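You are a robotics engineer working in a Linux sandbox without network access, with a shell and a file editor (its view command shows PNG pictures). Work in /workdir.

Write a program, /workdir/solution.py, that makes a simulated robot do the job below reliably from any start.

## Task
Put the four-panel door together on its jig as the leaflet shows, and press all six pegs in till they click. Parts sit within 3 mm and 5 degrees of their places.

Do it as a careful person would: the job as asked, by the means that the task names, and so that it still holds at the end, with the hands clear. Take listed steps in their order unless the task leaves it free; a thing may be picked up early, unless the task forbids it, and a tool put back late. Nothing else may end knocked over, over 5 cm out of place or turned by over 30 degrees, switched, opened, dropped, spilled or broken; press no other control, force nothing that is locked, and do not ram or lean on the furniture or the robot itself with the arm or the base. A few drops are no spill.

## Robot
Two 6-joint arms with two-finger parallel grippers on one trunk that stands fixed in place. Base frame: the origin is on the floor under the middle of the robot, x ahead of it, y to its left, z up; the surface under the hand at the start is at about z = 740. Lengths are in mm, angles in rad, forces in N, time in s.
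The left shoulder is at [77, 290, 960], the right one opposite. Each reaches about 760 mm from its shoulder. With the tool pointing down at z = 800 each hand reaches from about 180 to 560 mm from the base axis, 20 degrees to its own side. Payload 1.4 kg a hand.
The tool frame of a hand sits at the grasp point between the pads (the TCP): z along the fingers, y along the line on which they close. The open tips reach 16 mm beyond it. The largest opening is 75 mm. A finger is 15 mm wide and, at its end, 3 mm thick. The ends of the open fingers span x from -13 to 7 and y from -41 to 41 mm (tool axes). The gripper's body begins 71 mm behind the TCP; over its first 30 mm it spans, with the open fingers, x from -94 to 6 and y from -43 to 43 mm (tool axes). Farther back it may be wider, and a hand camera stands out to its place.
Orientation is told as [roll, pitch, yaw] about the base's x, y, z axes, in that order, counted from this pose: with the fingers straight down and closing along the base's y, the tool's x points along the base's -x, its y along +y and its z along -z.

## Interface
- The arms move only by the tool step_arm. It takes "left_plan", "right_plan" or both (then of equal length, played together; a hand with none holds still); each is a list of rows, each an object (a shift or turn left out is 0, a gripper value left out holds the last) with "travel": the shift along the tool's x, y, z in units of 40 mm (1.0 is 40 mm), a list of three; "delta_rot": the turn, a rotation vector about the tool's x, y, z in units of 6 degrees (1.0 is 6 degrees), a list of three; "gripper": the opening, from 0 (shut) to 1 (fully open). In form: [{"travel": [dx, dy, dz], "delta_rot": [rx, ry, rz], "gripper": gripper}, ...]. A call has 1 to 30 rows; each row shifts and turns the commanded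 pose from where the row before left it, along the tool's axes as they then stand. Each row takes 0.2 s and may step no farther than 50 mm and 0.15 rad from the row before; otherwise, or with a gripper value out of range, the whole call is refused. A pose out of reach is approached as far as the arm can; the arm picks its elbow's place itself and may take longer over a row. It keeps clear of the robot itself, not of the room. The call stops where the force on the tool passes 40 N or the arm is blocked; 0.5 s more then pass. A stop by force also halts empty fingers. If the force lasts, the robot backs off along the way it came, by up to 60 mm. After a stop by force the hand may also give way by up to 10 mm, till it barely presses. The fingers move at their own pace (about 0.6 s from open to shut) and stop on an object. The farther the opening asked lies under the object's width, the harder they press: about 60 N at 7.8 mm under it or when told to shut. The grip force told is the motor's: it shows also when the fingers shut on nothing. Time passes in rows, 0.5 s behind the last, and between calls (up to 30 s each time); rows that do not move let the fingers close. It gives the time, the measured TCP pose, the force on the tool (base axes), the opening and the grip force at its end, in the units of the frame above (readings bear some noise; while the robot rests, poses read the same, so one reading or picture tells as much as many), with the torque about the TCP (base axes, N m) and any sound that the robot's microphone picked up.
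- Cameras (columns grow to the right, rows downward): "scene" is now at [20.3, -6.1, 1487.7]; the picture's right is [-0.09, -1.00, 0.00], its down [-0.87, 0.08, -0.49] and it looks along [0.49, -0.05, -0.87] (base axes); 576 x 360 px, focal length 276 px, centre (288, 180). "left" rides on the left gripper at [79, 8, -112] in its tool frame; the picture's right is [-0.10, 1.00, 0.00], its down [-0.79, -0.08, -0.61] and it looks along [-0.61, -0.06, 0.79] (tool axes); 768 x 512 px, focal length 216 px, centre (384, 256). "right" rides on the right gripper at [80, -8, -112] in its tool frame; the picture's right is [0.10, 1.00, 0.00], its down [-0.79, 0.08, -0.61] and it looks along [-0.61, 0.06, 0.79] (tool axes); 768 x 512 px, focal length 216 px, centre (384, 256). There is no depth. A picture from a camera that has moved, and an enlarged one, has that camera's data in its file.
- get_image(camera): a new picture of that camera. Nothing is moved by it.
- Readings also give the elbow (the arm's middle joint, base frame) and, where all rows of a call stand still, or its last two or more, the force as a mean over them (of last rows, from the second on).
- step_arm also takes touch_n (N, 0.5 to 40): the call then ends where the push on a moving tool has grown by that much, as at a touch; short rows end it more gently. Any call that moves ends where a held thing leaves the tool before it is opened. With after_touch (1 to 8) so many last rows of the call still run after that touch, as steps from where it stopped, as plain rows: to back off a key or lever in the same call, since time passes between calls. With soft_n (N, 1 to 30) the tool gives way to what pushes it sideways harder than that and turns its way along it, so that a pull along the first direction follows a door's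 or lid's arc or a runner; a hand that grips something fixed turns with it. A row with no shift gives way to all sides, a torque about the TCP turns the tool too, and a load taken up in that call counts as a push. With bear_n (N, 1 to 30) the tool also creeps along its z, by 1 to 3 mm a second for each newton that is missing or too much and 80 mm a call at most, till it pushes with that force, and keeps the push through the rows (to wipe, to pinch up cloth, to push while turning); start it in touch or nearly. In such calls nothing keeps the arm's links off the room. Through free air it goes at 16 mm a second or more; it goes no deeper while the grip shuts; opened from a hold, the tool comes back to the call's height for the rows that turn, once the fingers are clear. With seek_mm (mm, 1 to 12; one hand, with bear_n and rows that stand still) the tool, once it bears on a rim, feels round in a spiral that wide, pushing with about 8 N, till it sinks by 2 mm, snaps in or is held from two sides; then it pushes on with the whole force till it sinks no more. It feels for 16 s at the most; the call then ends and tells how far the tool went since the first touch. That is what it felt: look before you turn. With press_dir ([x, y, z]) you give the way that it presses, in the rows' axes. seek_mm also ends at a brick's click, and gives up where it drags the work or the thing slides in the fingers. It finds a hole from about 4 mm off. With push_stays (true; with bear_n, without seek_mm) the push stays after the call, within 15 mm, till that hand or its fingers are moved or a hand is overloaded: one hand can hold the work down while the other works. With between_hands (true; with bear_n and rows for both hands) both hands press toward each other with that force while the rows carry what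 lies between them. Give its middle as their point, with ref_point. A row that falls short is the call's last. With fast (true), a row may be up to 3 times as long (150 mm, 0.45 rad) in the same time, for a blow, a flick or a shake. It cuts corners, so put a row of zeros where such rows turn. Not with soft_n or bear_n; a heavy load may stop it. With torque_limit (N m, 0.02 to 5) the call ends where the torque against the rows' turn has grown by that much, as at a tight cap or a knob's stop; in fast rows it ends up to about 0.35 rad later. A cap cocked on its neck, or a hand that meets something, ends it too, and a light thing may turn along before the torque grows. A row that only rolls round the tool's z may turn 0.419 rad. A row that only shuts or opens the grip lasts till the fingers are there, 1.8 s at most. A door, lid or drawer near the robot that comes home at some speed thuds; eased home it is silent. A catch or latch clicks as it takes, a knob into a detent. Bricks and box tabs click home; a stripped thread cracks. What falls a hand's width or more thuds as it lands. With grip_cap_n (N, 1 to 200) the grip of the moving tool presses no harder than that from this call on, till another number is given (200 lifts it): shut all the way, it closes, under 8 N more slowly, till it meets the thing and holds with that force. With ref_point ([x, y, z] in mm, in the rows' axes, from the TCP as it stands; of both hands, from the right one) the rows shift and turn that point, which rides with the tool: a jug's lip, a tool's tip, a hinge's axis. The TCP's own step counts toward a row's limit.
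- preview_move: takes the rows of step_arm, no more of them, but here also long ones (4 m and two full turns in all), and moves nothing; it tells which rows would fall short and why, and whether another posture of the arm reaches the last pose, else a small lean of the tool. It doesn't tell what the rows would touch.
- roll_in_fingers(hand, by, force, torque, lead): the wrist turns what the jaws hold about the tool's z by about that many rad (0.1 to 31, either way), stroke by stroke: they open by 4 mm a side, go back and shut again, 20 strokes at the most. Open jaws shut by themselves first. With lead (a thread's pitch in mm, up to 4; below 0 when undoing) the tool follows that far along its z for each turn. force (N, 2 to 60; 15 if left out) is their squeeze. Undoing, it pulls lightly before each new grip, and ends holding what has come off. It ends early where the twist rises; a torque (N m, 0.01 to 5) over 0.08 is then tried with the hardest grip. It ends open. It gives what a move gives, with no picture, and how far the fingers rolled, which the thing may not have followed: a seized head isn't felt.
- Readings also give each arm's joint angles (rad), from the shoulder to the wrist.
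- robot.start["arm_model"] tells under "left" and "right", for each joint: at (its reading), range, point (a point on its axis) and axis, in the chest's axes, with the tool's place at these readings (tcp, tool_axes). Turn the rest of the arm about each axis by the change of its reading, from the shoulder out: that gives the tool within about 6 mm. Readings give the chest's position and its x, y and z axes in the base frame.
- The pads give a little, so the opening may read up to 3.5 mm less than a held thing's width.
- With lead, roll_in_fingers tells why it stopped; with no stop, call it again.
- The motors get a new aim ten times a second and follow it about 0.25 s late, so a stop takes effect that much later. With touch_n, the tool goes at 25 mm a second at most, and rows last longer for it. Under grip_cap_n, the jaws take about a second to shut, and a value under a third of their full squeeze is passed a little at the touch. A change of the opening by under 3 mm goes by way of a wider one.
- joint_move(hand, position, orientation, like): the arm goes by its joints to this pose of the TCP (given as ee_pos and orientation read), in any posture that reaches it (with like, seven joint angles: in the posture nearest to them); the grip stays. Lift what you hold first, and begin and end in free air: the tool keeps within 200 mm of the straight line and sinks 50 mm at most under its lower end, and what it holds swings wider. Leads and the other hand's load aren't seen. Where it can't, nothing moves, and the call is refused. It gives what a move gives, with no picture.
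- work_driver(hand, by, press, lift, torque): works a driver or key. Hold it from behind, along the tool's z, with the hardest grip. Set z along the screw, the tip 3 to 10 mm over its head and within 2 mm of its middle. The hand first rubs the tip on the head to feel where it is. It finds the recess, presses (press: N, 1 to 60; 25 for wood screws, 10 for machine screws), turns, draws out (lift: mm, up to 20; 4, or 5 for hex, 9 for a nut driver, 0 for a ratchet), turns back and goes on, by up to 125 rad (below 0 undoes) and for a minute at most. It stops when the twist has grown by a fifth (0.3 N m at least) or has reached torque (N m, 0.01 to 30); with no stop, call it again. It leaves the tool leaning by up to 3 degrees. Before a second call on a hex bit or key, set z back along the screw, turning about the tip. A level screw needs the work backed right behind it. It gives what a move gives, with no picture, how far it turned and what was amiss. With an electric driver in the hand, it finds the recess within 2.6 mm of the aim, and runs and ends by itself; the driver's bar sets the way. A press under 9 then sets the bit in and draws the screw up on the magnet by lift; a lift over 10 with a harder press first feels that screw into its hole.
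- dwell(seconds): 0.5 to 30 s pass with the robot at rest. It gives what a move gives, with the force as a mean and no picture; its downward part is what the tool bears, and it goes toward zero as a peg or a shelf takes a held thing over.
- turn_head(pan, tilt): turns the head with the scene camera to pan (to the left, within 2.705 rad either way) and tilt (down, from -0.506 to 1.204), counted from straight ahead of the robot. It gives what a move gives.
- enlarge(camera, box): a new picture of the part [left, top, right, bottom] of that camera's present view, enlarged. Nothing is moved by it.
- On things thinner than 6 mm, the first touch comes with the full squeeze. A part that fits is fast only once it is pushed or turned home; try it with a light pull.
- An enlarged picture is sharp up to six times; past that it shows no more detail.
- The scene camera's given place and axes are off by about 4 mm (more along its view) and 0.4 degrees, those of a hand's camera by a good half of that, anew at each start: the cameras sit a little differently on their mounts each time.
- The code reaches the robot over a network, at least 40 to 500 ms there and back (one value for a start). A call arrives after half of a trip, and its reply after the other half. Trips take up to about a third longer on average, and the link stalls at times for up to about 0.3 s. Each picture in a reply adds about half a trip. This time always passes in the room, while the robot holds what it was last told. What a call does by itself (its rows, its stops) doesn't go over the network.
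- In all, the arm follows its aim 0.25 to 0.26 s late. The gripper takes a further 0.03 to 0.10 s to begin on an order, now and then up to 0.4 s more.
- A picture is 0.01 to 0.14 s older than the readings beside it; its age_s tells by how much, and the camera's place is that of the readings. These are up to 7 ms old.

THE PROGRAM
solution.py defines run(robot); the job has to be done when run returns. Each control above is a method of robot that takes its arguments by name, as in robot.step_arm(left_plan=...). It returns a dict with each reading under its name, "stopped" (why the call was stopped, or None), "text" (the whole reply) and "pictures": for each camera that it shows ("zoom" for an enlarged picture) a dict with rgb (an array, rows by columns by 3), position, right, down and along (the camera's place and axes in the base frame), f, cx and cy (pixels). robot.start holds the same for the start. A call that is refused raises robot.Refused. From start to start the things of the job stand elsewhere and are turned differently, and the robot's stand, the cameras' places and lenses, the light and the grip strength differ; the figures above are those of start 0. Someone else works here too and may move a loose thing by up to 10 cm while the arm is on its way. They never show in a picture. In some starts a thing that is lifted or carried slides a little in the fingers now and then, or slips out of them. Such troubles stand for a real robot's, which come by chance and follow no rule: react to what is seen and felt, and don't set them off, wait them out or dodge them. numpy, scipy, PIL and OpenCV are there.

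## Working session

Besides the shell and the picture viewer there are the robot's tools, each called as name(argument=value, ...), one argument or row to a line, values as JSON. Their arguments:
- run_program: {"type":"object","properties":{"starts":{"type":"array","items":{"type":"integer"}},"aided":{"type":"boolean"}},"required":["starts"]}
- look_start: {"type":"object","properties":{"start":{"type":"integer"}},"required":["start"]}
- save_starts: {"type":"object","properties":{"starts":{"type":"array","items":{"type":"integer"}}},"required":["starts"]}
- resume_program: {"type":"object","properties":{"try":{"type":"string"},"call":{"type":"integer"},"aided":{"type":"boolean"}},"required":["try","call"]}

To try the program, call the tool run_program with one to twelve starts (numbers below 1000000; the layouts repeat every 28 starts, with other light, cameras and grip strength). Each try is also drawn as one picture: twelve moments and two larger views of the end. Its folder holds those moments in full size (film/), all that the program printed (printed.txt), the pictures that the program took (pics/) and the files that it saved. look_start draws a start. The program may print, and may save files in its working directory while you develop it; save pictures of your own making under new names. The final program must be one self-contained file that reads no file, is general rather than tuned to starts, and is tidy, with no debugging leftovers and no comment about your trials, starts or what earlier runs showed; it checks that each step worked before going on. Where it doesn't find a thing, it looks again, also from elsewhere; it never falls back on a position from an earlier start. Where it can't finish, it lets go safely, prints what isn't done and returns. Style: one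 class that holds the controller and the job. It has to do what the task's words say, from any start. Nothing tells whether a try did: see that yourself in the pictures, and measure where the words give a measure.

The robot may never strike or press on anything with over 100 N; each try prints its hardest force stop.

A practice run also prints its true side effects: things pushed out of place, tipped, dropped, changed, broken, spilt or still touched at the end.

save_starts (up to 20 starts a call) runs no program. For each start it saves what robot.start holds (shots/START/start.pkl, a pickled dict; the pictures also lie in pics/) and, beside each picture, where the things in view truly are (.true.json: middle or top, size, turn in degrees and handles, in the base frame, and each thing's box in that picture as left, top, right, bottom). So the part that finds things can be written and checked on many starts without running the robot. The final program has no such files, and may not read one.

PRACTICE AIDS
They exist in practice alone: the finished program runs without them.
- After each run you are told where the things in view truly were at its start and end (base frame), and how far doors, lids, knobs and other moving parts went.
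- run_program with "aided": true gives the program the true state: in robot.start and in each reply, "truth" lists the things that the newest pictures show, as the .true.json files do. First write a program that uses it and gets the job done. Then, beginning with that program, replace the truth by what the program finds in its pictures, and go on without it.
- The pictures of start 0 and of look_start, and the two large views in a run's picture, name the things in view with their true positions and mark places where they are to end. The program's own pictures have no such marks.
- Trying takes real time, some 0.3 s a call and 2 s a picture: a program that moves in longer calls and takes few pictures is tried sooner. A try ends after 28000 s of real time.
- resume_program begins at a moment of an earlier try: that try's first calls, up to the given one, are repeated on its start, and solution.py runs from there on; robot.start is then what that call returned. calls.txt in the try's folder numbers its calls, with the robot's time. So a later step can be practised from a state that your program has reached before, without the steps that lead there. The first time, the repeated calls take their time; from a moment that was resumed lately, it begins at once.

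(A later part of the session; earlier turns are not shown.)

```bash
cd /workdir; cat src/55_survey.py src/60_plan.py src/85_job.py
```

```text
    # ---------------------------------------------------------------- finding things

    @staticmethod
    def distance(kind, points):
        """Signed distance of points, in a thing's own axes, from its blocks."""
        planes, points = SHAPES[kind].planes, np.asarray(points)
        depths = planes[..., :3] @ points.reshape(-1, 3).T + planes[..., 3:]
        return depths.max(1).min(0).reshape(points.shape[:-1])

    def footprint(self, t, level=9):
        """Distance of each cell of the table's map from a thing."""
        local = apply(inv(t.pose), TABLE_MAP)
        local[..., 2] = level
        near = np.hypot(local[..., 0], local[..., 1]) < SHAPES[t.kind].radius + 40
        away = np.full(near.shape, 40.0)
        away[near] = self.distance(t.kind, local[near])
        return away

    def map_table(self):
        """Enlarged pictures from the head, and how much each cell of the table's map looks like each material."""
        whole = self.picture("scene")
        camera = self.camera_pose(whole)
        tiles = [self.picture("scene", whole, camera, (x, y, TABLE_Z), 3)
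                 for x, side in ((640, 480), (310, 440)) for y in (-side, 0, side)]
        for picture in [whole] + tiles:
            pixel = self.project(picture, camera, TABLE_MAP)
            inside = ((pixel > 2) & (pixel < np.array(picture["rgb"].shape[1::-1]) - 2)).all(-1)
            seen = self.sample(cv2.GaussianBlur(picture["image"], (0, 0), .7), pixel)
            image = seen if picture is whole else np.where(inside[..., None], seen, image)
        colour = self.chroma(image)
        image *= np.exp(4.9 - np.median(colour[..., 2][self.mismatch(colour, TABLE) < 2]))
        return SimpleNamespace(tiles=tiles, camera=camera, image=image, maps=self.likeness({"image": image}, .3))

    def matches(self, kind, layers, yaws):
        """For each cell, how well a thing of this kind fits there, and at which yaw.

        Each layer is a map with the band of distances from the thing in which it should be high.
        """
        reach = int(SHAPES[kind].radius / CELL) + 8
        steps = np.arange(-reach, reach + 1) * CELL
        scores = []
        for yaw in yaws:
            score = 0
            for layer, level, low, high in layers:
                cells = np.stack(np.broadcast_arrays(steps[:, None], steps[None], level), -1)
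                away = self.distance(kind, apply(flat(0, 0, 0, -yaw), cells))
                band = ((away > low) & (away < high)).astype(np.float32)
                score = score + cv2.filter2D(layer, -1, band / band.sum(), borderType=cv2.BORDER_CONSTANT)
            scores.append(score / len(layers))
        return np.max(scores, 0), np.asarray(yaws)[np.argmax(scores, 0)]

    def match_at(self, kind, score, yaw, doubt):
        cell = np.unravel_index(score.argmax(), score.shape)
        return thing(kind, flat(*TABLE_MAP[cell][:2], TABLE_Z, yaw[cell]), doubt)

    def find_fixtures(self, view):
        """The jig, the rack and the pegs that stand in it; None unless they show clearly."""
        table, dark = view.maps[..., TABLE], view.maps[..., [MAT, RACK, PEG]].sum(-1)
        wood = view.maps[..., WOOD]
        score, yaw = self.matches("jig", [(dark + wood, 4, -np.inf, 0), (wood, 12, -np.inf, 0), (table, 4, 4, 14)],
                                  np.arange(-.6, .61, .05))
        jig = self.match_at("jig", score, yaw, TOUCHED)
        outside = self.footprint(jig, 4) > 6
        score, yaw = self.matches("rack", [(dark * outside, 9, -np.inf, 0), (table, 9, 7, 13)], np.arange(0, np.pi, .06))
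        rack = self.match_at("rack", score, yaw, TOUCHED)
        self.fit(view.tiles, view.camera, np.zeros((6, 6)), [jig, rack], [jig, rack], (5, 3, 2))
        if not (self.seen(jig) and self.seen(rack)):
            return None
        jig.doubt, rack.doubt = None, RESTING
        pegs = [thing("peg", rack.pose @ flat((k - 2.5) * RACK_PITCH, 0, 4), STANDS / 2) for k in range(6)]
        return [jig, rack] + pegs

    def find_parts(self, view, fixed, wanted):
        """The loose parts that show on the map, at most so many of each kind."""
        free = np.min([self.footprint(t) for t in fixed if t.kind != "peg"], 0) > 4
        board = self.footprint(self.jig, 4) < 8
        ground = view.maps[..., TABLE] + view.maps[..., MAT] * board
        wood = view.maps[..., WOOD] + view.maps[..., RACK] * ~board
        scores = {kind: self.matches(kind, [((view.maps[..., ORANGE] if kind == "panel" else wood) * free, 9, -np.inf, 1),
                                            (np.maximum(ground, .7 * ~free), 9, 8, 14)], np.arange(0, np.pi, np.pi / 48))
                  for kind in wanted if wanted[kind]}
        parts = []
        for _ in range(2 * sum(wanted.values())):
            kinds = [kind for kind in scores if sum(t.kind == kind for t in parts) < wanted[kind]]
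            kind = max(kinds, key=lambda kind: scores[kind][0].max(), default=None)
            if kind is None or scores[kind][0].max() < .65:
                break
            part = self.match_at(kind, *scores[kind], TOUCHED)
            if self.distance("jig", apply(inv(self.jig.pose) @ part.pose, (0, 0, 4))) < 0:
                part.pose[2, 3] += BOARD
            self.fit(view.tiles, view.camera, np.zeros((6, 6)), fixed + parts + [part], [part], (5, 3, 2))
            self.trace("found", part, round(float(scores[kind][0].max()), 2), part.found, part.shown)
            taken = self.footprint(part) < 8
            for other in scores if self.seen(part) else [kind]:
                scores[other][0][taken] = 0
            if self.seen(part):
                part.doubt = RESTING
                parts.append(part)
        return parts

    def face_stile(self, view, stile):
        """Turn the stile's axes so that its holes, and so its groove, are at +x."""
        spots = np.array([(x, k * RAIL_PITCH + y, THICK) for x in (5.7, 7.7, 9.7) for y in (-2, 0, 2) for k in (-1, 0, 1)])
        shade = [0, 0]
        for tile in view.tiles:
            pixels = self.project(tile, view.camera, apply(stile.pose, [spots, spots * (-1, 1, 1)]))
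            inside = ((pixels > 2) & (pixels < np.array(tile["rgb"].shape[1::-1]) - 2)).all((0, 2))
            shade += (self.sample(tile["image"], pixels).mean(-1) * inside).sum(1)
        if shade[1] < shade[0]:
            stile.pose = stile.pose @ flat(0, 0, 0, np.pi)

    def map_clutter(self, view):
        """Signed distance of each cell from whatever else stands about, and from the table's edge."""
        odd = self.mismatch(self.chroma(cv2.blur(view.image, (3, 3))), TABLE) > 2.5
        known = [self.footprint(t, 4 if t.kind == "jig" else 9) for t in self.things if not t.rides]
        odd &= (np.min(known, 0) > 16) & (TABLE_MAP[..., 0] > 300)
        odd = cv2.morphologyEx(odd.astype(np.uint8), cv2.MORPH_CLOSE, np.ones((3, 3)))
        _, labels, stats, _ = cv2.connectedComponentsWithStats(cv2.morphologyEx(odd, cv2.MORPH_OPEN, np.ones((4, 4))))
        odd = ((stats[labels, cv2.CC_STAT_AREA] * CELL ** 2 > 3000) & (labels > 0)).astype(np.uint8)
        return CELL * (cv2.distanceTransform(1 - odd, cv2.DIST_L2, 5) - cv2.distanceTransform(odd, cv2.DIST_L2, 5))

    def survey(self):
        """Look over the table, with the arms out of the way, for every part that isn't on the jig yet."""
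        for arm in self.arms.values():
            if not arm.parked:
                self.park(arm)
        self.note(self.robot.turn_head(pan=.12 * np.sin(2 * self.surveys), tilt=1.0 - .06 * np.sin(1.3 * self.surveys)))
        self.surveys += 1
        view = self.map_table()
        if not self.things:
            self.things = self.find_fixtures(view) or []
            if not self.things:
                raise Setback("the jig and the peg rack can't be made out")
            self.jig = self.things[0]
        fixed = [t for t in self.things if t.placed or t.rides or t.kind not in GRASPS]
        known = [t for t in self.things if not t.placed and not t.rides and t.kind in GRASPS]
        wanted = {kind: sum(slot[0] == kind for slot in SLOTS) - sum(t.kind == kind for t in fixed) for kind in GRASPS}
        parts = self.find_parts(view, [t for t in fixed if not t.rides], wanted)
        for k, part in enumerate(parts):
            same = [t for t in known if t.kind == part.kind and np.linalg.norm(t.pose[:3, 3] - part.pose[:3, 3]) < 6
                    and abs(np.sin(yaw_of(t.pose) - yaw_of(part.pose))) < .06]
            if same:
                parts[k], same[0].groove = same[0], None
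            elif part.kind == "stile":
                self.face_stile(view, part)
        self.things = fixed + parts
        self.clutter = self.map_clutter(view)

    def read_grooves(self, arm, rail, tool, end):
        """Tell from the notches beside one of its tenons which sides of a rail are grooved; None if unclear."""
        camera = tool @ arm.mount
        picture = self.picture(arm.name, self.robot.start["pictures"][arm.name], camera, apply(rail.pose, (end * 55, 0, 9)), 5)
        ys, zs = np.arange(12.2, 16.1, .25), np.arange(15.5, 2, -.25)
        notches = []
        for side in (1, -1):
            face = np.stack(np.broadcast_arrays(end * 54.6, side * ys[None], zs[:, None]), -1)
            patch = self.sample(picture["image"], self.project(picture, camera, apply(rail.pose, face)))
            shade = np.log(patch.reshape(len(zs), 2, -1, 3).mean(2) + 3)
            steps = shade[:-3] - shade[3:]
            notches.append(float(abs(2 * steps[4:-4] - steps[:-8] - steps[8:]).max()))
        self.trace("grooves", np.round(notches, 2).tolist())
        if max(notches) < .5 or any(.3 < notch < .5 for notch in notches):
            return None
        return int(notches[0] > .4) - int(notches[1] > .4)

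    def inspect(self, rail):
        """Look at a rail's ends from close by. Returns whether it became clear which of its sides are grooved."""
        views = [(end, offset, tilt) for end in (1, -1) for offset in (45, 20, 70) for tilt in np.arange(0, .75, .1)]
        poses = np.array([grasp_pose(end * offset, 0, np.pi * (end > 0), tilt, 26) for end, offset, tilt in views])
        beyond = np.array([abs(apply(T, self.arms["left"].mount[:3, 3])[0]) for T in poses])
        room = np.array([self.room(arm, rail.pose @ poses) for arm in self.arms.values()])
        cost = abs(beyond - 150) / 20 + .15 / np.clip(room, .01, .3) + [(2 * (tilt - .3)) ** 2 for _, _, tilt in views]
        cost[(room < .05) | (self.clearance(rail.pose @ poses, 54, rail) < 6)] = np.inf
        for _ in range(4):
            side, k = np.unravel_index(cost.argmin(), cost.shape)
            if not np.isfinite(cost[side, k]):
                break
            arm = self.arms[HANDS[side]]
            tool = self.approach(arm, rail, poses[k], 54, (45, 0))
            rail.groove = self.read_grooves(arm, rail, tool, views[k][0])
            if rail.groove is not None:
                return True
            cost[side] += [3 * (end == views[k][0]) for end, _, _ in views]
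            cost[side, k] = np.inf
        return False

    # ---------------------------------------------------------------- planning

    def room(self, arm, poses):
        """How far the joints stay from their limits at true TCP poses."""
        return self.joints(arm, poses, self.joints(arm, self.tool(arm))[0] - arm.q)[1]

    def gaps(self, points, ignore=None):
        """Distance of points from the things on the table. Clutter is taken to rise from its rim."""
        gap = self.sample(self.clutter, (points - TABLE_MAP[0, 0])[..., 1::-1] / CELL + .5)
        gap = np.minimum(np.maximum(gap, .8 * gap + .6 * (points[..., 2] - TABLE_Z - 20)), 30)
        low = points[..., 2] < TABLE_Z + 70
        for t in self.things:
            kind = "room for a peg" if t.kind == "peg" else t.kind
            reach = SHAPES[kind].radius + 30
            near = low & (abs(points[..., 1] - t.pose[1, 3]) < reach) & (abs(points[..., 0] - t.pose[0, 3]) < reach)
            if t is not ignore and not t.rides and near.any():
                gap[near] = np.minimum(gap[near], self.distance(kind, apply(inv(t.pose), points[near])))
        return gap

    def clearance(self, poses, opening, ignore=None, off_table=True, held=np.zeros((0, 3))):
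        """The least room round the hand and points of what it holds. All but its body may be let near the table."""
        if not len(poses):
            return np.zeros(0)
        jaw = FINGER + (0, opening / 2, 0)
        points = np.tensordot(poses[:, :3, :3], np.vstack([held, jaw, jaw * (1, -1, 1), BODY]), (2, 1)).swapaxes(1, 2)
        points = points + poses[:, None, :3, 3]
        height = points[..., 2] - TABLE_Z
        height[:, :-len(BODY)] += 0 if off_table else 20
        gap = np.minimum(self.gaps(points, ignore), height)
        gap[:, -len(BODY):] -= 8
        return gap.min(1)

    def grasp_costs(self, part, places, spare=SPARE_OPENING, fine=False):
        """For each arm and grasp, the cost of holding the part at all these places; inf where it can't.

        Fine work is dearer near the ends of an arm's reach.
        """
        ways = GRASPS[part.kind]
        poses = np.array(places)[:, None] @ ways.poses
        room = np.array([self.room(arm, poses).min(0) for arm in self.arms.values()])
        gap, reached = np.zeros(len(ways.cost)), room.max(0) > .05
        if reached.any():
            gap[reached] = np.min([self.clearance(T[reached], ways.width + spare, part) for T in poses], 0)
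        cost = ways.cost + .15 / np.clip(room, .01, .3) + 4 / np.clip(gap, 1, 6) + 50 * fine * np.maximum(.2 - room, 0)
        return np.where((room > .05) & (gap > 2.5), cost, np.inf)

    @staticmethod
    def turns_for(part, y):
        """The turns, 0 or half round, in which a part may go into its place."""
        if part.kind == "stile":
            return [0]
        if part.kind == "rail":
            return [turn for turn, side in ((0, 1), (np.pi, -1)) if part.groove == -side * np.sign(y)]
        return [0, np.pi]

    def slot_costs(self, part, slots):
        """The cost of each arm and grasp for sliding a part in, by its place and its turn."""
        start, end = SLIDES[part.kind]
        unfit = np.where(GRASPS[part.kind].rakes, np.inf, 0)
        return {(slot, turn): unfit + self.grasp_costs(
                    part, self.jig.pose @ flats((start, end, end), slot[2] + np.array([0, -4, 4]), BOARD, turn), 6, True)
                for slot in slots for turn in self.turns_for(part, slot[2])}

    def free_spots(self, part):
        """Poses on the open table, before the robot, where a part can be passed on or gripped anew."""
        size = SHAPES[part.kind].corners[:, :2].max(0) + 10
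        outline = np.array([(x, y, 9, 1) for x, y in itertools.product(*(np.linspace(-s, s, int(s / 8) + 2) for s in size))])
        x, y, yaw = np.meshgrid(range(260, 581, 40), range(-560, 561, 40), np.arange(12) * np.pi / 6)
        spots = flats(x, y, TABLE_Z, yaw).reshape(-1, 4, 4)
        points = (spots @ outline.T).swapaxes(1, 2)[..., :3]
        return spots[(self.gaps(points, part).min(1) > 12) & (points[..., 0].min(1) > 215)]

    def route(self, part, there):
        """The cheapest way of a part to a place, given the costs there, or to a spot where it is put down first."""
        arms, ways = list(self.arms.values()), GRASPS[part.kind].poses
        here = self.grasp_costs(part, [part.pose])
        routes = [(here + cost, None, slot, turn) for (slot, turn), cost in there.items()]
        if there and np.isfinite(here.min()) and min(r[0].min() for r in routes) > 7:
            onward = np.min(list(there.values()), 0)
            spots = self.free_spots(part)
            reach = np.array([self.room(arm, spots[:, None] @ ways) for arm in arms]).swapaxes(0, 1)
            reach = np.where(reach > .05, .15 / np.clip(reach, .01, .3), np.inf)
            rough = (here + reach).min((1, 2)) + (onward + reach).min((1, 2))
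            for spot in spots[np.argsort(rough + np.hypot(spots[:, 0, 3] - 350, spots[:, 1, 3]) / 400)[:20]]:
                cost = self.grasp_costs(part, [spot])
                routes.append((here + cost + (cost + onward).min() + 2, spot, None, 0))
        cost, spot, slot, turn = min(routes, key=lambda r: r[0].min(), default=(here + np.inf, None, None, 0))
        arm, way = np.unravel_index(cost.argmin(), cost.shape)
        return SimpleNamespace(part=part, cost=cost.min(), arm=arms[arm], grasp=ways[way], spot=spot, slot=slot, turn=turn)

    # ---------------------------------------------------------------- the job

    def release(self, arm):
        """Put down what a hand still holds, or open it where it is, and lift it clear."""
        part = arm.held
        if part and arm.width < 2.5:
            self.lose(arm)
        if part is None:
            self.set_grip(arm, min(arm.width + 10, 75))
            return self.glide(arm, self.above(arm, self.tool(arm), 30), stride=10, free=False)
        part.pose = self.tool(arm) @ arm.grasp
        x, y, z = self.on_jig(part)
        if part.kind != "peg" and z < BOARD + 12 and -175 < x < 0 and abs(y) < 150:
            self.glide(arm, moved(self.tool(arm), self.jig.pose[:3, 0] * min(SLIDES[part.kind][0] - x, 0)), stride=5, free=False)
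        spots = self.free_spots(part)
        cost = .15 / np.clip(self.room(arm, spots @ inv(arm.grasp)), 1e-3, .3) + np.hypot(spots[:, 0, 3] - 350, spots[:, 1, 3]) / 200
        cost += 20 * (self.clearance(spots @ inv(arm.grasp), arm.width + SPARE_OPENING, part, False) < 3)
        self.put_down(arm, spots[cost.argmin()] if cost.min() < 20 else arm.origin)

    def persist(self, step, *arguments):
        """Do a step. After each setback, free the hands, look over the table anew and try again."""
        for attempt in range(7):
            try:
                if attempt:
                    for arm in self.arms.values():
                        if not arm.parked and not (arm.held and arm.held.kind == "peg" and arm.width > 2.5):
                            self.release(arm)
                    if self.things:
                        self.survey()
                return step(*arguments)
            except Setback as setback:
                self.trace("SETBACK", setback)
                reason = str(setback)
                print("Setback:", reason)
        raise Setback(reason)

    def find_bearings(self, arm):
        """Find out how a hand truly stands, by looks at the jig."""
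        self.use(arm)
        found = 0
        for x, y, height in ((-110, 90, 100), (-150, 150, 70), (-160, 60, 130), (-120, 130, 150), (-140, 100, 60)):
            self.travel(arm, self.jig.pose @ grasp_pose(x, -y * arm.side, 0, .4, height))
            found += self.look(arm) is not None
            if found == 2:
                return
        raise Setback("the %s hand's camera doesn't find the jig" % arm.name)

    def add_part(self, slots):
        """Bring a part to one of these places and lead it in."""
        if slots[0][0] == "stile":
            self.close_rails()
        arm, slot = self.bring(slots[0][0], lambda part: self.slot_costs(part, slots))
        part = arm.held
        {"rail": self.enter_rail, "stile": self.enter_stile}.get(part.kind, self.enter_between_rails)(arm, slot)
        part.placed = slot
        if part.kind == "rail":
            self.look(arm, [part])
        return part

    def empty(self, places):
        return [place for place in places if not any(t.placed == place for t in self.things)]

    def assemble(self):
        for arm in self.arms.values():
            self.persist(self.calibrate, arm)
        self.persist(self.survey)
        for arm in self.arms.values():
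            self.persist(self.find_bearings, arm)
        for stage in STAGES:
            while self.empty(stage):
                self.trace("=====", stage[0][0])
                self.persist(self.seat, self.persist(self.add_part, self.empty(stage)))
        self.persist(self.square, 1.5)
        for hole in self.empty(HOLES):
            self.trace("=====", hole)
            self.persist(self.set_peg, hole)
        self.persist(self.square, 1.2)

    def run(self):
        try:
            self.assemble()
            print("The door is together and pegged.")
        except (Setback, self.robot.Refused) as reason:
            print("Stopped: %s. Not in place: %s." % (reason, ", ".join(place[0] for place in self.empty(SLOTS + HOLES)) or "none"))
        for arm in self.arms.values():
            for step in [self.release] * bool(arm.held) + [self.park] * (not arm.parked):
                try:
                    step(arm)
                except (Setback, self.robot.Refused) as reason:
                    print("The %s hand isn't clear: %s." % (arm.name, reason))
```

```bash
cd /workdir; cat src/75_fetch.py src/80_pegs.py exp/dev.py exp/full.py build.py
```

```text
    # ---------------------------------------------------------------- pushing far parts within reach

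    @staticmethod
    def pusher(kind, rake=None):
        """The shut fingertips as a means to push, or the far end of the stile, held at the TCP pose rake.

        Its axes lie on the table, x pointing outward. It has stances for pushes to the right and to the left,
        and three outlines, as complex numbers: the least and the most that meets a part, and what must clear it.
        """
        if rake is None:
            leans = np.arange(-.3, .8, .15)
            stances = np.array([[pose(turn=(0, -lean, 0)) @ DOWN @ flat(0, 0, 0, turn) for lean in leans]
                                for turn in (-np.pi / 2, np.pi / 2)])
            stances[..., :3, 3] = (0, 0, 5) - stances[..., :3, :3] @ (.75, 0, 16)
            return SimpleNamespace(rake=False, stances=stances, awkward=.2 * abs(leans - .2), slants=(.45, 1.57, 2.7),
                                   outlines=[-np.linspace(0, length, 3) + 0j for length in (0, 8, 16)], radius=5,
                                   opening=0, edges=np.zeros((0, 3)))
        side = -np.sign(rake[1, 3])
        hold = inv(flat(0, side * 129, 0, side * np.pi / 2)) @ rake
        pitches = np.arange(.22, .72, .06)
        stances = np.array([[pose((0, 0, -1), (0, pitch, 0)) @ hold for pitch in pitches]] * 2)
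        lengths = (16, 34, 75) if kind == "panel" else (26, 52, 75)
        return SimpleNamespace(
            rake=True, stances=stances, awkward=pitches - .22, slants=(.95, 1.57, 2.2), radius=3, opening=34,
            outlines=[(np.linspace(0, -length, 7)[:, None] + (14j, -14j)).ravel() for length in lengths],
            edges=apply(inv(hold), [(x, y, 0) for x in range(5, -240, -14) for y in (-17, 17)]))

    def stance_costs(self, arm, pusher, places, heading, left, part):
        """The TCP poses with the pusher at places in each stance, and what a push costs there."""
        poses = flats(places.real, places.imag, TABLE_Z, heading)[..., None, :, :] @ pusher.stances[left]
        room = np.minimum(self.room(arm, poses) / .2, 1)
        near = room > .45
        room[near] = np.minimum(room[near], self.clearance(poses[near], pusher.opening, part, False, pusher.edges) / 10)
        return poses, np.where(room > .45, 2 - room + pusher.awkward, 100)

    def strokes(self, kind, pusher, headings, yaws):
        """Straight pushes of a part that lies at the origin at these yaws, each with two ways it may turn out."""
        heading, left, slant, share = (a.ravel() for a in np.meshgrid(
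            range(len(headings)), (0, 1), pusher.slants, np.linspace(-.8, .8, 5), indexing="ij"))
        facing = np.exp(1j * headings[heading])
        way, axes = facing * np.exp(1j * slant * (2 * left - 1)), np.exp(1j * yaws)[:, None]
        corners = SHAPES[kind].corners
        half, spread = corners[:, :2].max(0), np.linalg.norm(corners[corners[:, 2] == 0][0, :2])

        def gap(z):
            return self.distance(kind, np.stack([z.real, z.imag, np.full(z.shape, 9)], -1)) - pusher.radius

        breadth = abs((way / axes).imag) * half[0] + abs((way / axes).real) * half[1]
        start = way * (1j * share * breadth - 180) - facing * pusher.outlines[0].mean()
        for _ in range(20):
            start += way * np.maximum(gap((start[..., None] + facing[:, None] * pusher.outlines[2]) / axes[..., None]).min(-1) - 8, 0)
        points = np.array([(start + aside * way)[..., None] + facing[:, None] * outline
                           for aside, outline in zip((-3j, 3j), pusher.outlines)])
        shift, yaw, ends = np.zeros(points.shape[:-1], complex), np.zeros(points.shape[:-1]) + yaws[:, None], []
        for length in range(1, 121):
            axes = np.exp(1j * yaw)
            at = (points + (way * length - shift)[..., None]) / axes[..., None]
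            at = np.take_along_axis(at, gap(at).argmin(-1)[..., None], -1)[..., 0]
            normal = np.exp(1j * np.angle(gap(at - .5) - gap(at + .5) + 1j * (gap(at - .5j) - gap(at + .5j))))
            lever = 1j * (at + pusher.radius * normal) / spread
            sticking = way / axes - lever * (way / axes * lever.conj()).real / (1 + abs(lever) ** 2)
            force = normal * np.exp(1j * np.clip(np.angle(sticking / normal), -FRICTION_ANGLE, FRICTION_ANGLE))
            spin = (force * lever.conj()).real
            size = np.maximum(-gap(at), 0) / np.maximum(((force + lever * spin) / normal).real, .3)
            shift, yaw = shift + size * force * axes, yaw + size * spin / spread
            if length in (25, 45, 75, 120):
                ends.append((heading, left, start, start + way * length, shift, yaw))
        return SimpleNamespace(**{name: np.concatenate(column, -1) for name, column in zip(
            ("heading", "left", "start", "end", "shift", "yaw"), zip(*ends))})

    @staticmethod
    def cells(chart, x, y, shift=0j, yaw=0):
        """Where in a chart's flattened tables the poses lie that are so far from x and y."""
        (nx, ny, turns), corner = chart.blocked.shape, chart.places[0, 0]
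        i, j = (np.clip(np.rint(d / 10), 0, n - 1).astype(np.int32)
                for d, n in ((x + shift.real - corner.real, nx), (y + shift.imag - corner.imag, ny)))
        return i * ny * turns + np.rint(np.multiply(yaw, turns / np.pi)).astype(np.int32) % turns + j * turns

    def stroke_costs(self, chart, strokes, x, y, yaws):
        """The cost of every push of the part at these poses."""
        table = (2 * strokes.heading + strokes.left).astype(np.int32) * chart.places.size
        cost = np.maximum(*[chart.costs.take(self.cells(chart, x, y, at) // chart.blocked.shape[2] + table)
                            for at in (strokes.start, strokes.end)])
        halfway = self.cells(chart, x, y, strokes.shift.mean(0) / 2, (yaws[:, None] + strokes.yaw.mean(0)) / 2)
        return cost + abs(strokes.end - strokes.start).astype(np.float32) / 200 + chart.blocked.take(halfway)

    def push_chart(self, arm, pusher, part):
        """For the poses round a part: how many pushes it takes from there till it can be gripped."""
        x, y = part.pose[0, 3] + np.arange(-140, 101, 10)[:, None], part.pose[1, 3] + np.arange(-380, 381, 10)
        yaws = np.arange(18) * np.pi / 18
        poses = flats(x[..., None], y[:, None], TABLE_Z, yaws)
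        half = SHAPES[part.kind].corners[:, :2].max(0)
        rim = np.array([(a * half[0], b * half[1], 6, 1) for a in (-1, -.5, 0, .5, 1) for b in (-1, -.5, 0, .5, 1)
                        if max(abs(a), abs(b)) == 1])
        gap = self.gaps((poses @ rim.T).swapaxes(-1, -2)[..., :3], part).min(-1)
        chart = SimpleNamespace(
            arm=arm, rake=pusher.rake, places=x + 1j * y, blocked=np.clip(6 - gap, 0, 12).astype(np.float32) / 2,
            headings=np.arctan2(*(part.pose[:3, 3] - arm.base)[1::-1]) + np.arange(-2, 3) * .33 - .2 * arm.side * pusher.rake)
        chart.blocked[[0, -1]] = chart.blocked[:, [0, -1]] = 30
        chart.costs = np.array([self.stance_costs(arm, pusher, chart.places, heading, left, part)[1].min(-1)
                                for heading in chart.headings for left in (0, 1)], np.float32)
        ready, ways = np.zeros(gap.shape, bool), GRASPS[part.kind]
        for taker, grasp in itertools.product(self.arms.values(), ways.poses[ways.handy]):
            tried = ~ready & (gap > 0) & (abs(chart.places - complex(*taker.base[:2])) < 720)[..., None]
            tried[tried] = self.room(taker, poses[tried] @ grasp) > .15
            ready[tried] = self.clearance(poses[tried] @ grasp, ways.width + SPARE_OPENING, part) > 4
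        strokes, x, y = self.strokes(part.kind, pusher, chart.headings, yaws), x[..., None, None], y[:, None, None]
        cost = self.stroke_costs(chart, strokes, x, y, yaws)
        first, second = (self.cells(chart, x, y, *outcome) for outcome in zip(strokes.shift, strokes.yaw))
        steps = np.where(ready, 0, 30.0)
        for _ in range(20):
            chart.steps = gaussian_filter(steps + chart.blocked, .6, mode=("nearest", "nearest", "wrap")).astype(np.float32)
            steps = np.array([(c + (chart.steps.take(a) + chart.steps.take(b)) / 2).min(-1) for c, a, b in zip(cost, first, second)])
            steps = np.where(ready, 0, np.minimum(steps, 30))
        chart.cost = steps.take(self.cells(chart, *part.pose[:2, 3], yaw=yaw_of(part.pose))) + 3 * pusher.rake
        return chart

    def best_chart(self, part):
        """The chart of the arm and the means by which a part is soonest fetched."""
        charts, ways = [], GRASPS["stile"]
        for rake, arm in itertools.product((None, ways.poses[ways.rakes][0]), self.arms.values()):
            distance = np.linalg.norm(part.pose[:2, 3] - arm.base[:2])
            if distance < 700 if rake is None else (500 < distance < 820 and part.kind != "stile" and self.loose("stile")):
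                charts.append(self.push_chart(arm, self.pusher(part.kind, rake), part))
                self.trace("chart", arm.name, charts[-1].rake, round(float(charts[-1].cost), 1))
                if charts[-1].cost < 5:
                    break
        if not charts:
            raise Setback("the %s lies beyond reach" % part.kind)
        return min(charts, key=lambda chart: chart.cost)

    def best_stroke(self, chart, pusher, part):
        """The TCP poses along the most useful push, its heading, and the pose in which it should leave the part."""
        (x, y), yaws = part.pose[:2, 3], np.array([yaw_of(part.pose)])
        strokes = self.strokes(part.kind, pusher, chart.headings, yaws)
        goals, yaw = complex(x, y) + strokes.shift[:, 0], strokes.yaw[:, 0]
        at = (goals - chart.places[0, 0]) / 10
        cost = self.stroke_costs(chart, strokes, x, y, yaws)[0] + np.mean(map_coordinates(
            chart.steps, [at.real, at.imag, yaw * 18 / np.pi], order=1, mode="grid-wrap"), 0)
        cost[(abs(strokes.shift[:, 0]) + 30 * abs(yaw - yaws)).mean(0) < 10] = np.inf
        for k in np.argsort(cost)[:60]:
            line, heading = complex(x, y) + np.linspace(strokes.start[0, k], strokes.end[0, k], 7), chart.headings[strokes.heading[k]]
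            poses, costs = self.stance_costs(chart.arm, pusher, line, heading, strokes.left[k], part)
            poses = poses[:, costs.max(0).argmin()]
            if max(cost[k], costs.max(0).min()) < 30 and self.clearance(poses[:1], pusher.opening, None, False, pusher.edges)[0] > 2:
                self.trace("stroke", round(float(cost[k]), 1), line[[0, -1]].view(float), round(np.degrees(heading)), costs.max(0).argmin(), round(costs.max(0).min(), 2))
                return poses, heading, flat(goals[:, k].mean().real, goals[:, k].mean().imag, TABLE_Z, yaw[:, k].mean())
        raise Setback("the %s can't be pushed within reach" % part.kind)

    def stroke(self, arm, part, poses, heading):
        """Come in from the robot's side, lower the pusher beside a part, push, and leave the same way."""
        inward, ahead = -140 * np.array([np.cos(heading), np.sin(heading), 0]), unit(poses[-1, :3, 3] - poses[0, :3, 3])
        self.use(arm)
        self.travel(arm, self.above(arm, moved(poses[0], inward * bool(arm.held)), 65), grip=0)
        self.look(arm)
        self.glide(arm, self.above(arm, poses[0], 60), self.above(arm, poses[0], 26))
        planned = part.pose
        self.look(arm, [part])
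        poses = flat(*part.pose[:2, 3] - planned[:2, 3]) @ poses
        self.glide(arm, poses[0], stride=8, free=False)
        self.trace("lowered", twist(poses[0], self.tool(arm)) * (1, 1, 1, 57, 57, 57))
        self.glide(arm, *poses[1:], stride=8, free=False)
        short = (poses[-1, :3, 3] - self.tool(arm)[:3, 3]) @ ahead
        self.trace("pushed", twist(poses[-1], self.tool(arm)) * (1, 1, 1, 57, 57, 57))
        back = moved(poses[-1], -10 * ahead)
        clear = self.above(arm, back, 60)
        self.glide(arm, moved(poses[-1], ahead * np.clip(short, 0, 15)), back, clear,
                   moved(clear, inward * bool(arm.held)), stride=12, free=False)

    def fetch(self, part):
        """Push a part that can't be gripped where it lies, stroke by stroke, till it can."""
        chart, expected = self.best_chart(part), part.pose
        arm = chart.arm
        if chart.rake:
            costs = np.where(GRASPS["stile"].rakes & np.array([[other is arm] for other in self.arms.values()]), 0, np.inf)
            self.bring("stile", lambda stile: {(None, 0): costs})
        for count in range(16):
            if count or chart.rake:
                self.survey()
                part = min(self.loose(part.kind), key=lambda t: np.linalg.norm(t.pose[:3, 3] - expected[:3, 3]), default=None)
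                if part is None:
                    raise Setback("a part is lost from sight")
                self.trace("stroked", part.pose[:2, 3], round(np.degrees(yaw_of(part.pose))), twist(expected, part.pose)[:2],
                           round(np.degrees(wrap(2 * (yaw_of(part.pose) - yaw_of(expected))) / 2)))
            if self.grasp_costs(part, [part.pose]).min() < 4 + count / 2:
                break
            poses, heading, expected = self.best_stroke(chart, self.pusher(part.kind, inv(arm.grasp) if arm.held else None), part)
            self.stroke(arm, part, poses, heading)
        if arm.held:
            self.release(arm)

    # ---------------------------------------------------------------- pegs

    def peg_stances(self, arm, point, peg):
        """For each tilt of the fingers, the least cost of holding the peg at a point, and the heading for it."""
        headings = np.arctan2(*(point - arm.base)[1::-1]) + np.arange(-1, 1.1, .25)
        poses = np.array([flat(*point, yaw) @ peg_grasp(tilt) for tilt in PEG_TILTS for yaw in headings])
        room = np.minimum(self.room(arm, poses), self.room(arm, flat(0, 0, 22) @ poses))
        gap = self.clearance(poses, 22, peg)
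        cost = np.where((room > .04) & (gap > 1), .15 / np.clip(room, .01, .3) + 2 / np.clip(gap, 1, 6), np.inf)
        cost = cost.reshape(len(PEG_TILTS), -1) + (headings - headings.mean()) ** 2
        return cost.min(1), headings[cost.argmin(1)]

    def peg_route(self, mouth):
        """The best arm, peg and grasp for a hole, with the headings at the peg and at the hole."""
        routes = []
        begun = [peg for peg in self.loose("peg") if np.linalg.norm(peg.pose[:2, 3] - mouth[:2]) < 8]
        for arm in self.arms.values():
            there, leave = self.peg_stances(arm, mouth - (0, 0, HOLE_DEPTH), begun[0] if begun else None)
            for peg in begun or self.loose("peg"):
                here, take = self.peg_stances(arm, peg.pose[:3, 3], peg)
                cost = here + there + 4 * (PEG_TILTS - .25) ** 2 + .2 * arm.parked - arm.side * peg.pose[0, 3] / 1000
                k = cost.argmin()
                routes.append((cost[k], arm, peg, peg_grasp(PEG_TILTS[k]), take[k], leave[k]))
        if not routes or not np.isfinite(min(r[0] for r in routes)):
            raise Setback("no peg can be brought to the hole")
        return min(routes, key=lambda r: r[0])[1:]

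    def draw_peg(self, arm, peg, grasp, heading):
        """Grip a standing peg and pull lightly. Returns whether it came out."""
        def goal():
            return flat(*peg.pose[:3, 3], heading) @ grasp

        self.use(arm)
        self.travel(arm, self.above(arm, goal(), 50), grip=22)
        self.sight(arm, peg)
        self.glide(arm, self.above(arm, goal(), 18))
        self.sight(arm, peg, around=apply(peg.pose, (0, 0, 22)))
        self.glide(arm, goal(), stride=6)
        self.settle(arm, goal(), 1.8, 6)
        self.set_grip(arm, 0, grip_cap_n=45)
        tool = self.look(arm)
        if tool is None or not 4 < arm.width < 9:
            raise Setback("the fingers missed the peg")
        arm.held, peg.rides, arm.grasp = peg, True, inv(tool) @ flat(*peg.pose[:3, 3], heading)
        arm.origin = peg.pose
        self.trace("peg grasp", inv(arm.grasp)[:3, 3] - grasp[:3, 3], arm.width)
        self.glide(arm, self.above(arm, tool, 22), stride=4, free=False)
        self.trace("peg drawn", self.tool(arm)[2, 3] - tool[2, 3], arm.force)
        return self.tool(arm)[2, 3] > tool[2, 3] + 9

    def mouth(self, hole):
        """The middle of a hole's rim."""
        if hole[1] > 0:
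            return apply(self.jig.pose, (*hole[1:], DOOR_TOP))
        return apply(self.stile().pose, (17 - HOLE_INSET, hole[2], THICK))

    def sink_peg(self, arm, hole, heading):
        """Feel the held peg into a hole and press it down. Returns whether it clicked."""
        peg, clicks = arm.held, self.clicks

        def goal(x, y, z):
            return flat(*self.mouth(hole), heading) @ flat(x, y, z) @ inv(arm.grasp)

        self.use(arm)
        self.travel(arm, goal(0, 0, 20))
        self.sight(arm, peg, around=self.mouth(hole) + (0, 0, 22), zoom=4)
        self.trace("peg grasp", arm.grasp[:3, 3], arm.grasp[:3, 2], arm.width)
        for x, y in ((0, 0), (-1, 0), (-2.5, 0), (2.5, 0), (0, 2), (0, -2), (-5, 0), (5, 0)):
            self.glide(arm, goal(x, y, 5), stride=5, free=False)
            self.look(arm, [self.stile()] * (hole[1] < 0), around=self.mouth(hole))
            self.settle(arm, goal(x, y, 4), 1, 2)
            self.glide(arm, goal(x, y, -HOLE_DEPTH), stride=2.5, free=False)
            self.look(arm, learn=False)
            self.trace("peg at", x, y, peg.pose[:3, 3] - self.mouth(hole), arm.force, self.stile())
            if peg.pose[2, 3] < self.mouth(hole)[2] - 3.5:
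                break
        else:
            raise Setback("the peg doesn't find its hole")
        for force in (8, 12, 16, 20, 24):
            if self.clicks == clicks:
                self.press(arm, force)
                self.trace("pressed", force, arm.force)
        return self.clicks > clicks

    def set_peg(self, hole):
        """Bring a peg to a hole and press it till it clicks. One that stays silent is tried with a pull."""
        for _ in range(4):
            arm = next((arm for arm in self.arms.values() if arm.held), None)
            loose = True
            if arm is None:
                arm, peg, grasp, take, arm.heading = self.peg_route(self.mouth(hole))
                self.trace("peg route", arm.name, peg.pose[:3, 3], grasp[:3, 2], take, arm.heading)
                in_door = np.linalg.norm(peg.pose[:2, 3] - self.mouth(hole)[:2]) < 8
                loose = self.draw_peg(arm, peg, grasp, take) or not in_door
            fast = not loose or self.sink_peg(arm, hole, arm.heading)
            peg = arm.held
            self.play(arm, [arm.read])
            self.set_grip(arm, 18)
            peg.pose, peg.rides, arm.held = flat(*self.mouth(hole) - (0, 0, HOLE_DEPTH)), False, None
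            peg.placed = hole if fast else None
            self.glide(arm, self.above(arm, self.tool(arm), 25), stride=6, free=False)
            if fast:
                return
            self.trace("NO CLICK")
        raise Setback("the peg doesn't click")
import pickle,os,time,sys,json
np.set_printoptions(precision=1,suppress=True,linewidth=200)
class Proxy:
    def __init__(s,r,n=0): s._r=r; s.n=n; s.start=r.start; s.Refused=r.Refused; s.t=0
    def __getattr__(s,k):
        f=getattr(s._r,k)
        def g(**kw):
            if s.n>LIMIT: raise OverBudget()
            s.n+=1; r=f(**kw)
            if r.get("time_s"): s.t=r["time_s"]
            if r.get("stopped"): LOG("STOPPED",r["stopped"])
            i=r["text"].find("heard")
            if i>=0: LOG("SOUND",r["text"][i:i+120].replace("\n"," | "),r.get("heard"))
            s.last=r
            return r
        return g
C=None; DUMP=False; LIMIT=1100
class OverBudget(Exception): pass
def LOG(*a):
    with open("log.txt","a") as f: print(f"[{C.robot.n if C else 0}]",*a,file=f)
def P6(T,ref=None):
    if ref is not None: T=inv(ref)@T
    e=Rotation.from_matrix(T[:3,:3]).as_euler("xyz",degrees=True)
    return "(%.1f %.1f %.1f | %.1f %.1f %.1f)"%(*T[:3,3],*e)
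def draw(p,res,s=1):
    im=np.clip(255*(p['rgb'][:,:,::-1]/255.)**.8,0,255).astype(np.uint8)
    im=cv2.resize(im,None,fx=s,fy=s,interpolation=cv2.INTER_CUBIC)
    for e in res.edges:
        if e.picture is p:
            for u,tr,er in zip(e.pixel,e.trust,e.error):
                c=(0,255,0) if tr>.2 and abs(er)<2.5*e.noise else (0,0,255) if tr>.2 else (255,128,0)
                cv2.circle(im,(int(u[0]*s*16-8),int(u[1]*s*16-8)),12,c,-1,cv2.LINE_AA,4)
    return im
def trace(self,what,*a):
    if what=="look":
        arm,pics,res,near,worked,d=a
        LOG("look",arm.name,"ok" if worked else "FAIL",d[:3],np.degrees(d[3:])," ".join(f"{t.kind[:2]}{'*' if t.rides else ''}:{t.found}/{t.shown}" for t in near if t.shown>9))
        if DUMP: pickle.dump(([{k:v for k,v in p.items() if k!='image'} for p in pics],self.gains[arm.name],res.camera,near,arm.mount,arm.width),open(f'l{self.robot.n:04d}.pkl','wb'))
        for k,p in enumerate(pics): cv2.imwrite(f"v{self.robot.n:04d}_{k}.jpg",draw(p,res),[1,85])
    else: LOG(what,*[x.kind[:2]+P6(x.pose,self.jig.pose) if hasattr(x,'kind') else x for x in a])
DoorAssembly.trace=trace
_play=DoorAssembly.play
def play(self,arm,poses,grip=None,**o):
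    r=_play(self,arm,poses,grip,**o)
    with open("joints.txt","a") as f: print(self.robot.n,arm.side,int(bool(r["stopped"])),*np.r_[self.joints(arm,arm.command)[0],arm.q,arm.force,r[arm.name+"_moment"],np.delete(r[arm.name+"_joint angles"],2)].round(5).tolist(),file=f)
    return r
DoorAssembly.play=play
_look=DoorAssembly.look
def look(self,arm,*a,**k):
    g=arm.grasp if arm.held else None; r=_look(self,arm,*a,**k)
    if g is not None and arm.held and np.linalg.norm(twist(g,arm.grasp)*(1,1,1,50,50,50))>2.5: LOG("SLID",arm.held.kind,twist(g,arm.grasp)*(1,1,1,57,57,57))
    return r
DoorAssembly.look=look
def checkpoint(c,name):
    r=c.robot; st={k:v for k,v in c.__dict__.items() if k!="robot"}
    pickle.dump((r.n,r.start,st),open(f"cp_{name}.pkl","wb")); LOG("checkpoint",name,"t=%.0f"%r.t)
def begin(robot,resume=None):
    global C
    if resume and robot.start["time_s"]>1:
        n,start,st=pickle.load(open(resume,"rb")); c=DoorAssembly.__new__(DoorAssembly); c.__dict__.update(st)
        c.robot=Proxy(robot,n); c.robot.start=start; C=c; return c,True
    C=c=DoorAssembly(Proxy(robot)); return c,False
def true_world(c):
    s=int(os.getcwd().split("start")[-1].split("_")[0])%28; T={}
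    for cam in ('scene','left','right'):
        for t in json.load(open(f'/workdir/shots/{s}/pics/000_{cam}.true.json'))['things']: T[(t['name'],tuple(t['centre']))]=t
    tr=list(T.values()); pg=min([t for t in tr if 'peg' in t['name']],key=lambda t:t['centre'][0])['centre']
    c.jig=thing('jig',flat(pg[0]+151,pg[1]+194,740)); c.things=[c.jig,thing('rack',flat(pg[0]+90,pg[1],740),RESTING)]
    c.things+=[thing('peg',flat(pg[0]+36*k,pg[1],744),RESTING*(1,1,0,0,0,0)) for k in range(6)]
    for t in tr:
        kind={'end rail':'rail','lock rail':'rail','short muntin':'muntin','raised panel':'panel','loose door stile':'stile'}.get(t['name'])
        if kind:
            o=thing(kind,flat(*t['centre'][:2],740,np.radians(t['yaw'])+(-np.pi/2 if kind=='rail' else np.pi/2)),RESTING); o.name=t['name']; o.groove=int(o.name=='end rail'); c.things.append(o)
def grasp_at(x,y,yaw,tilt,clear=3):
    z=clear+16*np.cos(tilt)+max(6.5*np.sin(tilt),-5*np.sin(tilt))
    return flat(x,y,z,yaw)@pose(turn=(0,-tilt,0))@DOWN
T0=time.time()
_map=DoorAssembly.map_table
def map_table(self):
    v=_map(self); cv2.imwrite(f"m{self.robot.n:04d}.jpg",np.clip(v.image[::-1,::-1,::-1],0,255).astype(np.uint8)); return v
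DoorAssembly.map_table=map_table
_persist=DoorAssembly.persist
def persist(self,step,*a):
    r=_persist(self,step,*a)
    if step.__name__ in("seat","set_peg","find_bearings","square"):
        self.cp=getattr(self,"cp",0)+1; checkpoint(self,"%02d"%self.cp); LOG("cpu %.0f wall %.0f"%(time.process_time(),time.time()-T0))
    return r
DoorAssembly.persist=persist
def run(robot):
    c,res=begin(robot,RESUME)
    try: c.run()
    except OverBudget: print("OVER BUDGET")
RESUME=None; DUMP=False
import sys,glob
s="".join(open(f).read()+("\n\n" if '00_' in f else "") for f in sorted(glob.glob('src/[0-8]*.py')))
tail=open('exp/dev.py').read()+open(sys.argv[1]).read() if len(sys.argv)>1 else open('src/90_run.py').read()
open('solution.py','w').write(s.rstrip('\n')+"\n\n\n"+tail)
compile(open('solution.py').read(),'solution.py','exec')
```

```bash
cd /workdir; cat t31.py; ls runs/036_start132 | grep -v '^v0\|^m0' | head -40
```

```text
import glob,re,sys
for d in sorted(glob.glob(f'runs/{sys.argv[1]}_start*'),key=lambda d:int(d.split('start')[-1])):
    try: L=open(d+'/log.txt').read().splitlines()
    except: continue
    s=int(d.split('start')[-1]); T='\n'.join(L)
    rails=len(re.findall(r'\] rail ra',T)); ent=len(re.findall(r'\] entered',T)); taps=''.join(m for m in re.findall(r'tapped -?\d (\d+)',T))
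    print(f"== {s} (L{s%28}) calls {L[-1].split()[0]} strokes {T.count('] stroke ')} rail {rails} ent {ent} push {T.count('] push ')} taps {taps} pegat {T.count('peg at')} noclick {T.count('NO CLICK')} lookfail {T.count('FAIL')} slid {T.count('SLID')}")
    for l in L:
        if 'SETBACK' in l or 'STOPPED' in l: print('    ',l[:110])
calls.txt
cp_01.pkl
cp_02.pkl
cp_03.pkl
cp_04.pkl
cp_05.pkl
cp_06.pkl
cp_07.pkl
cp_08.pkl
cp_09.pkl
cp_10.pkl
cp_11.pkl
cp_12.pkl
cp_13.pkl
cp_14.pkl
cp_15.pkl
cp_16.pkl
cp_17.pkl
cp_18.pkl
cp_19.pkl
cp_20.pkl
film
film.png
joints.txt
log.txt
pics
printed.txt
solution.py
```

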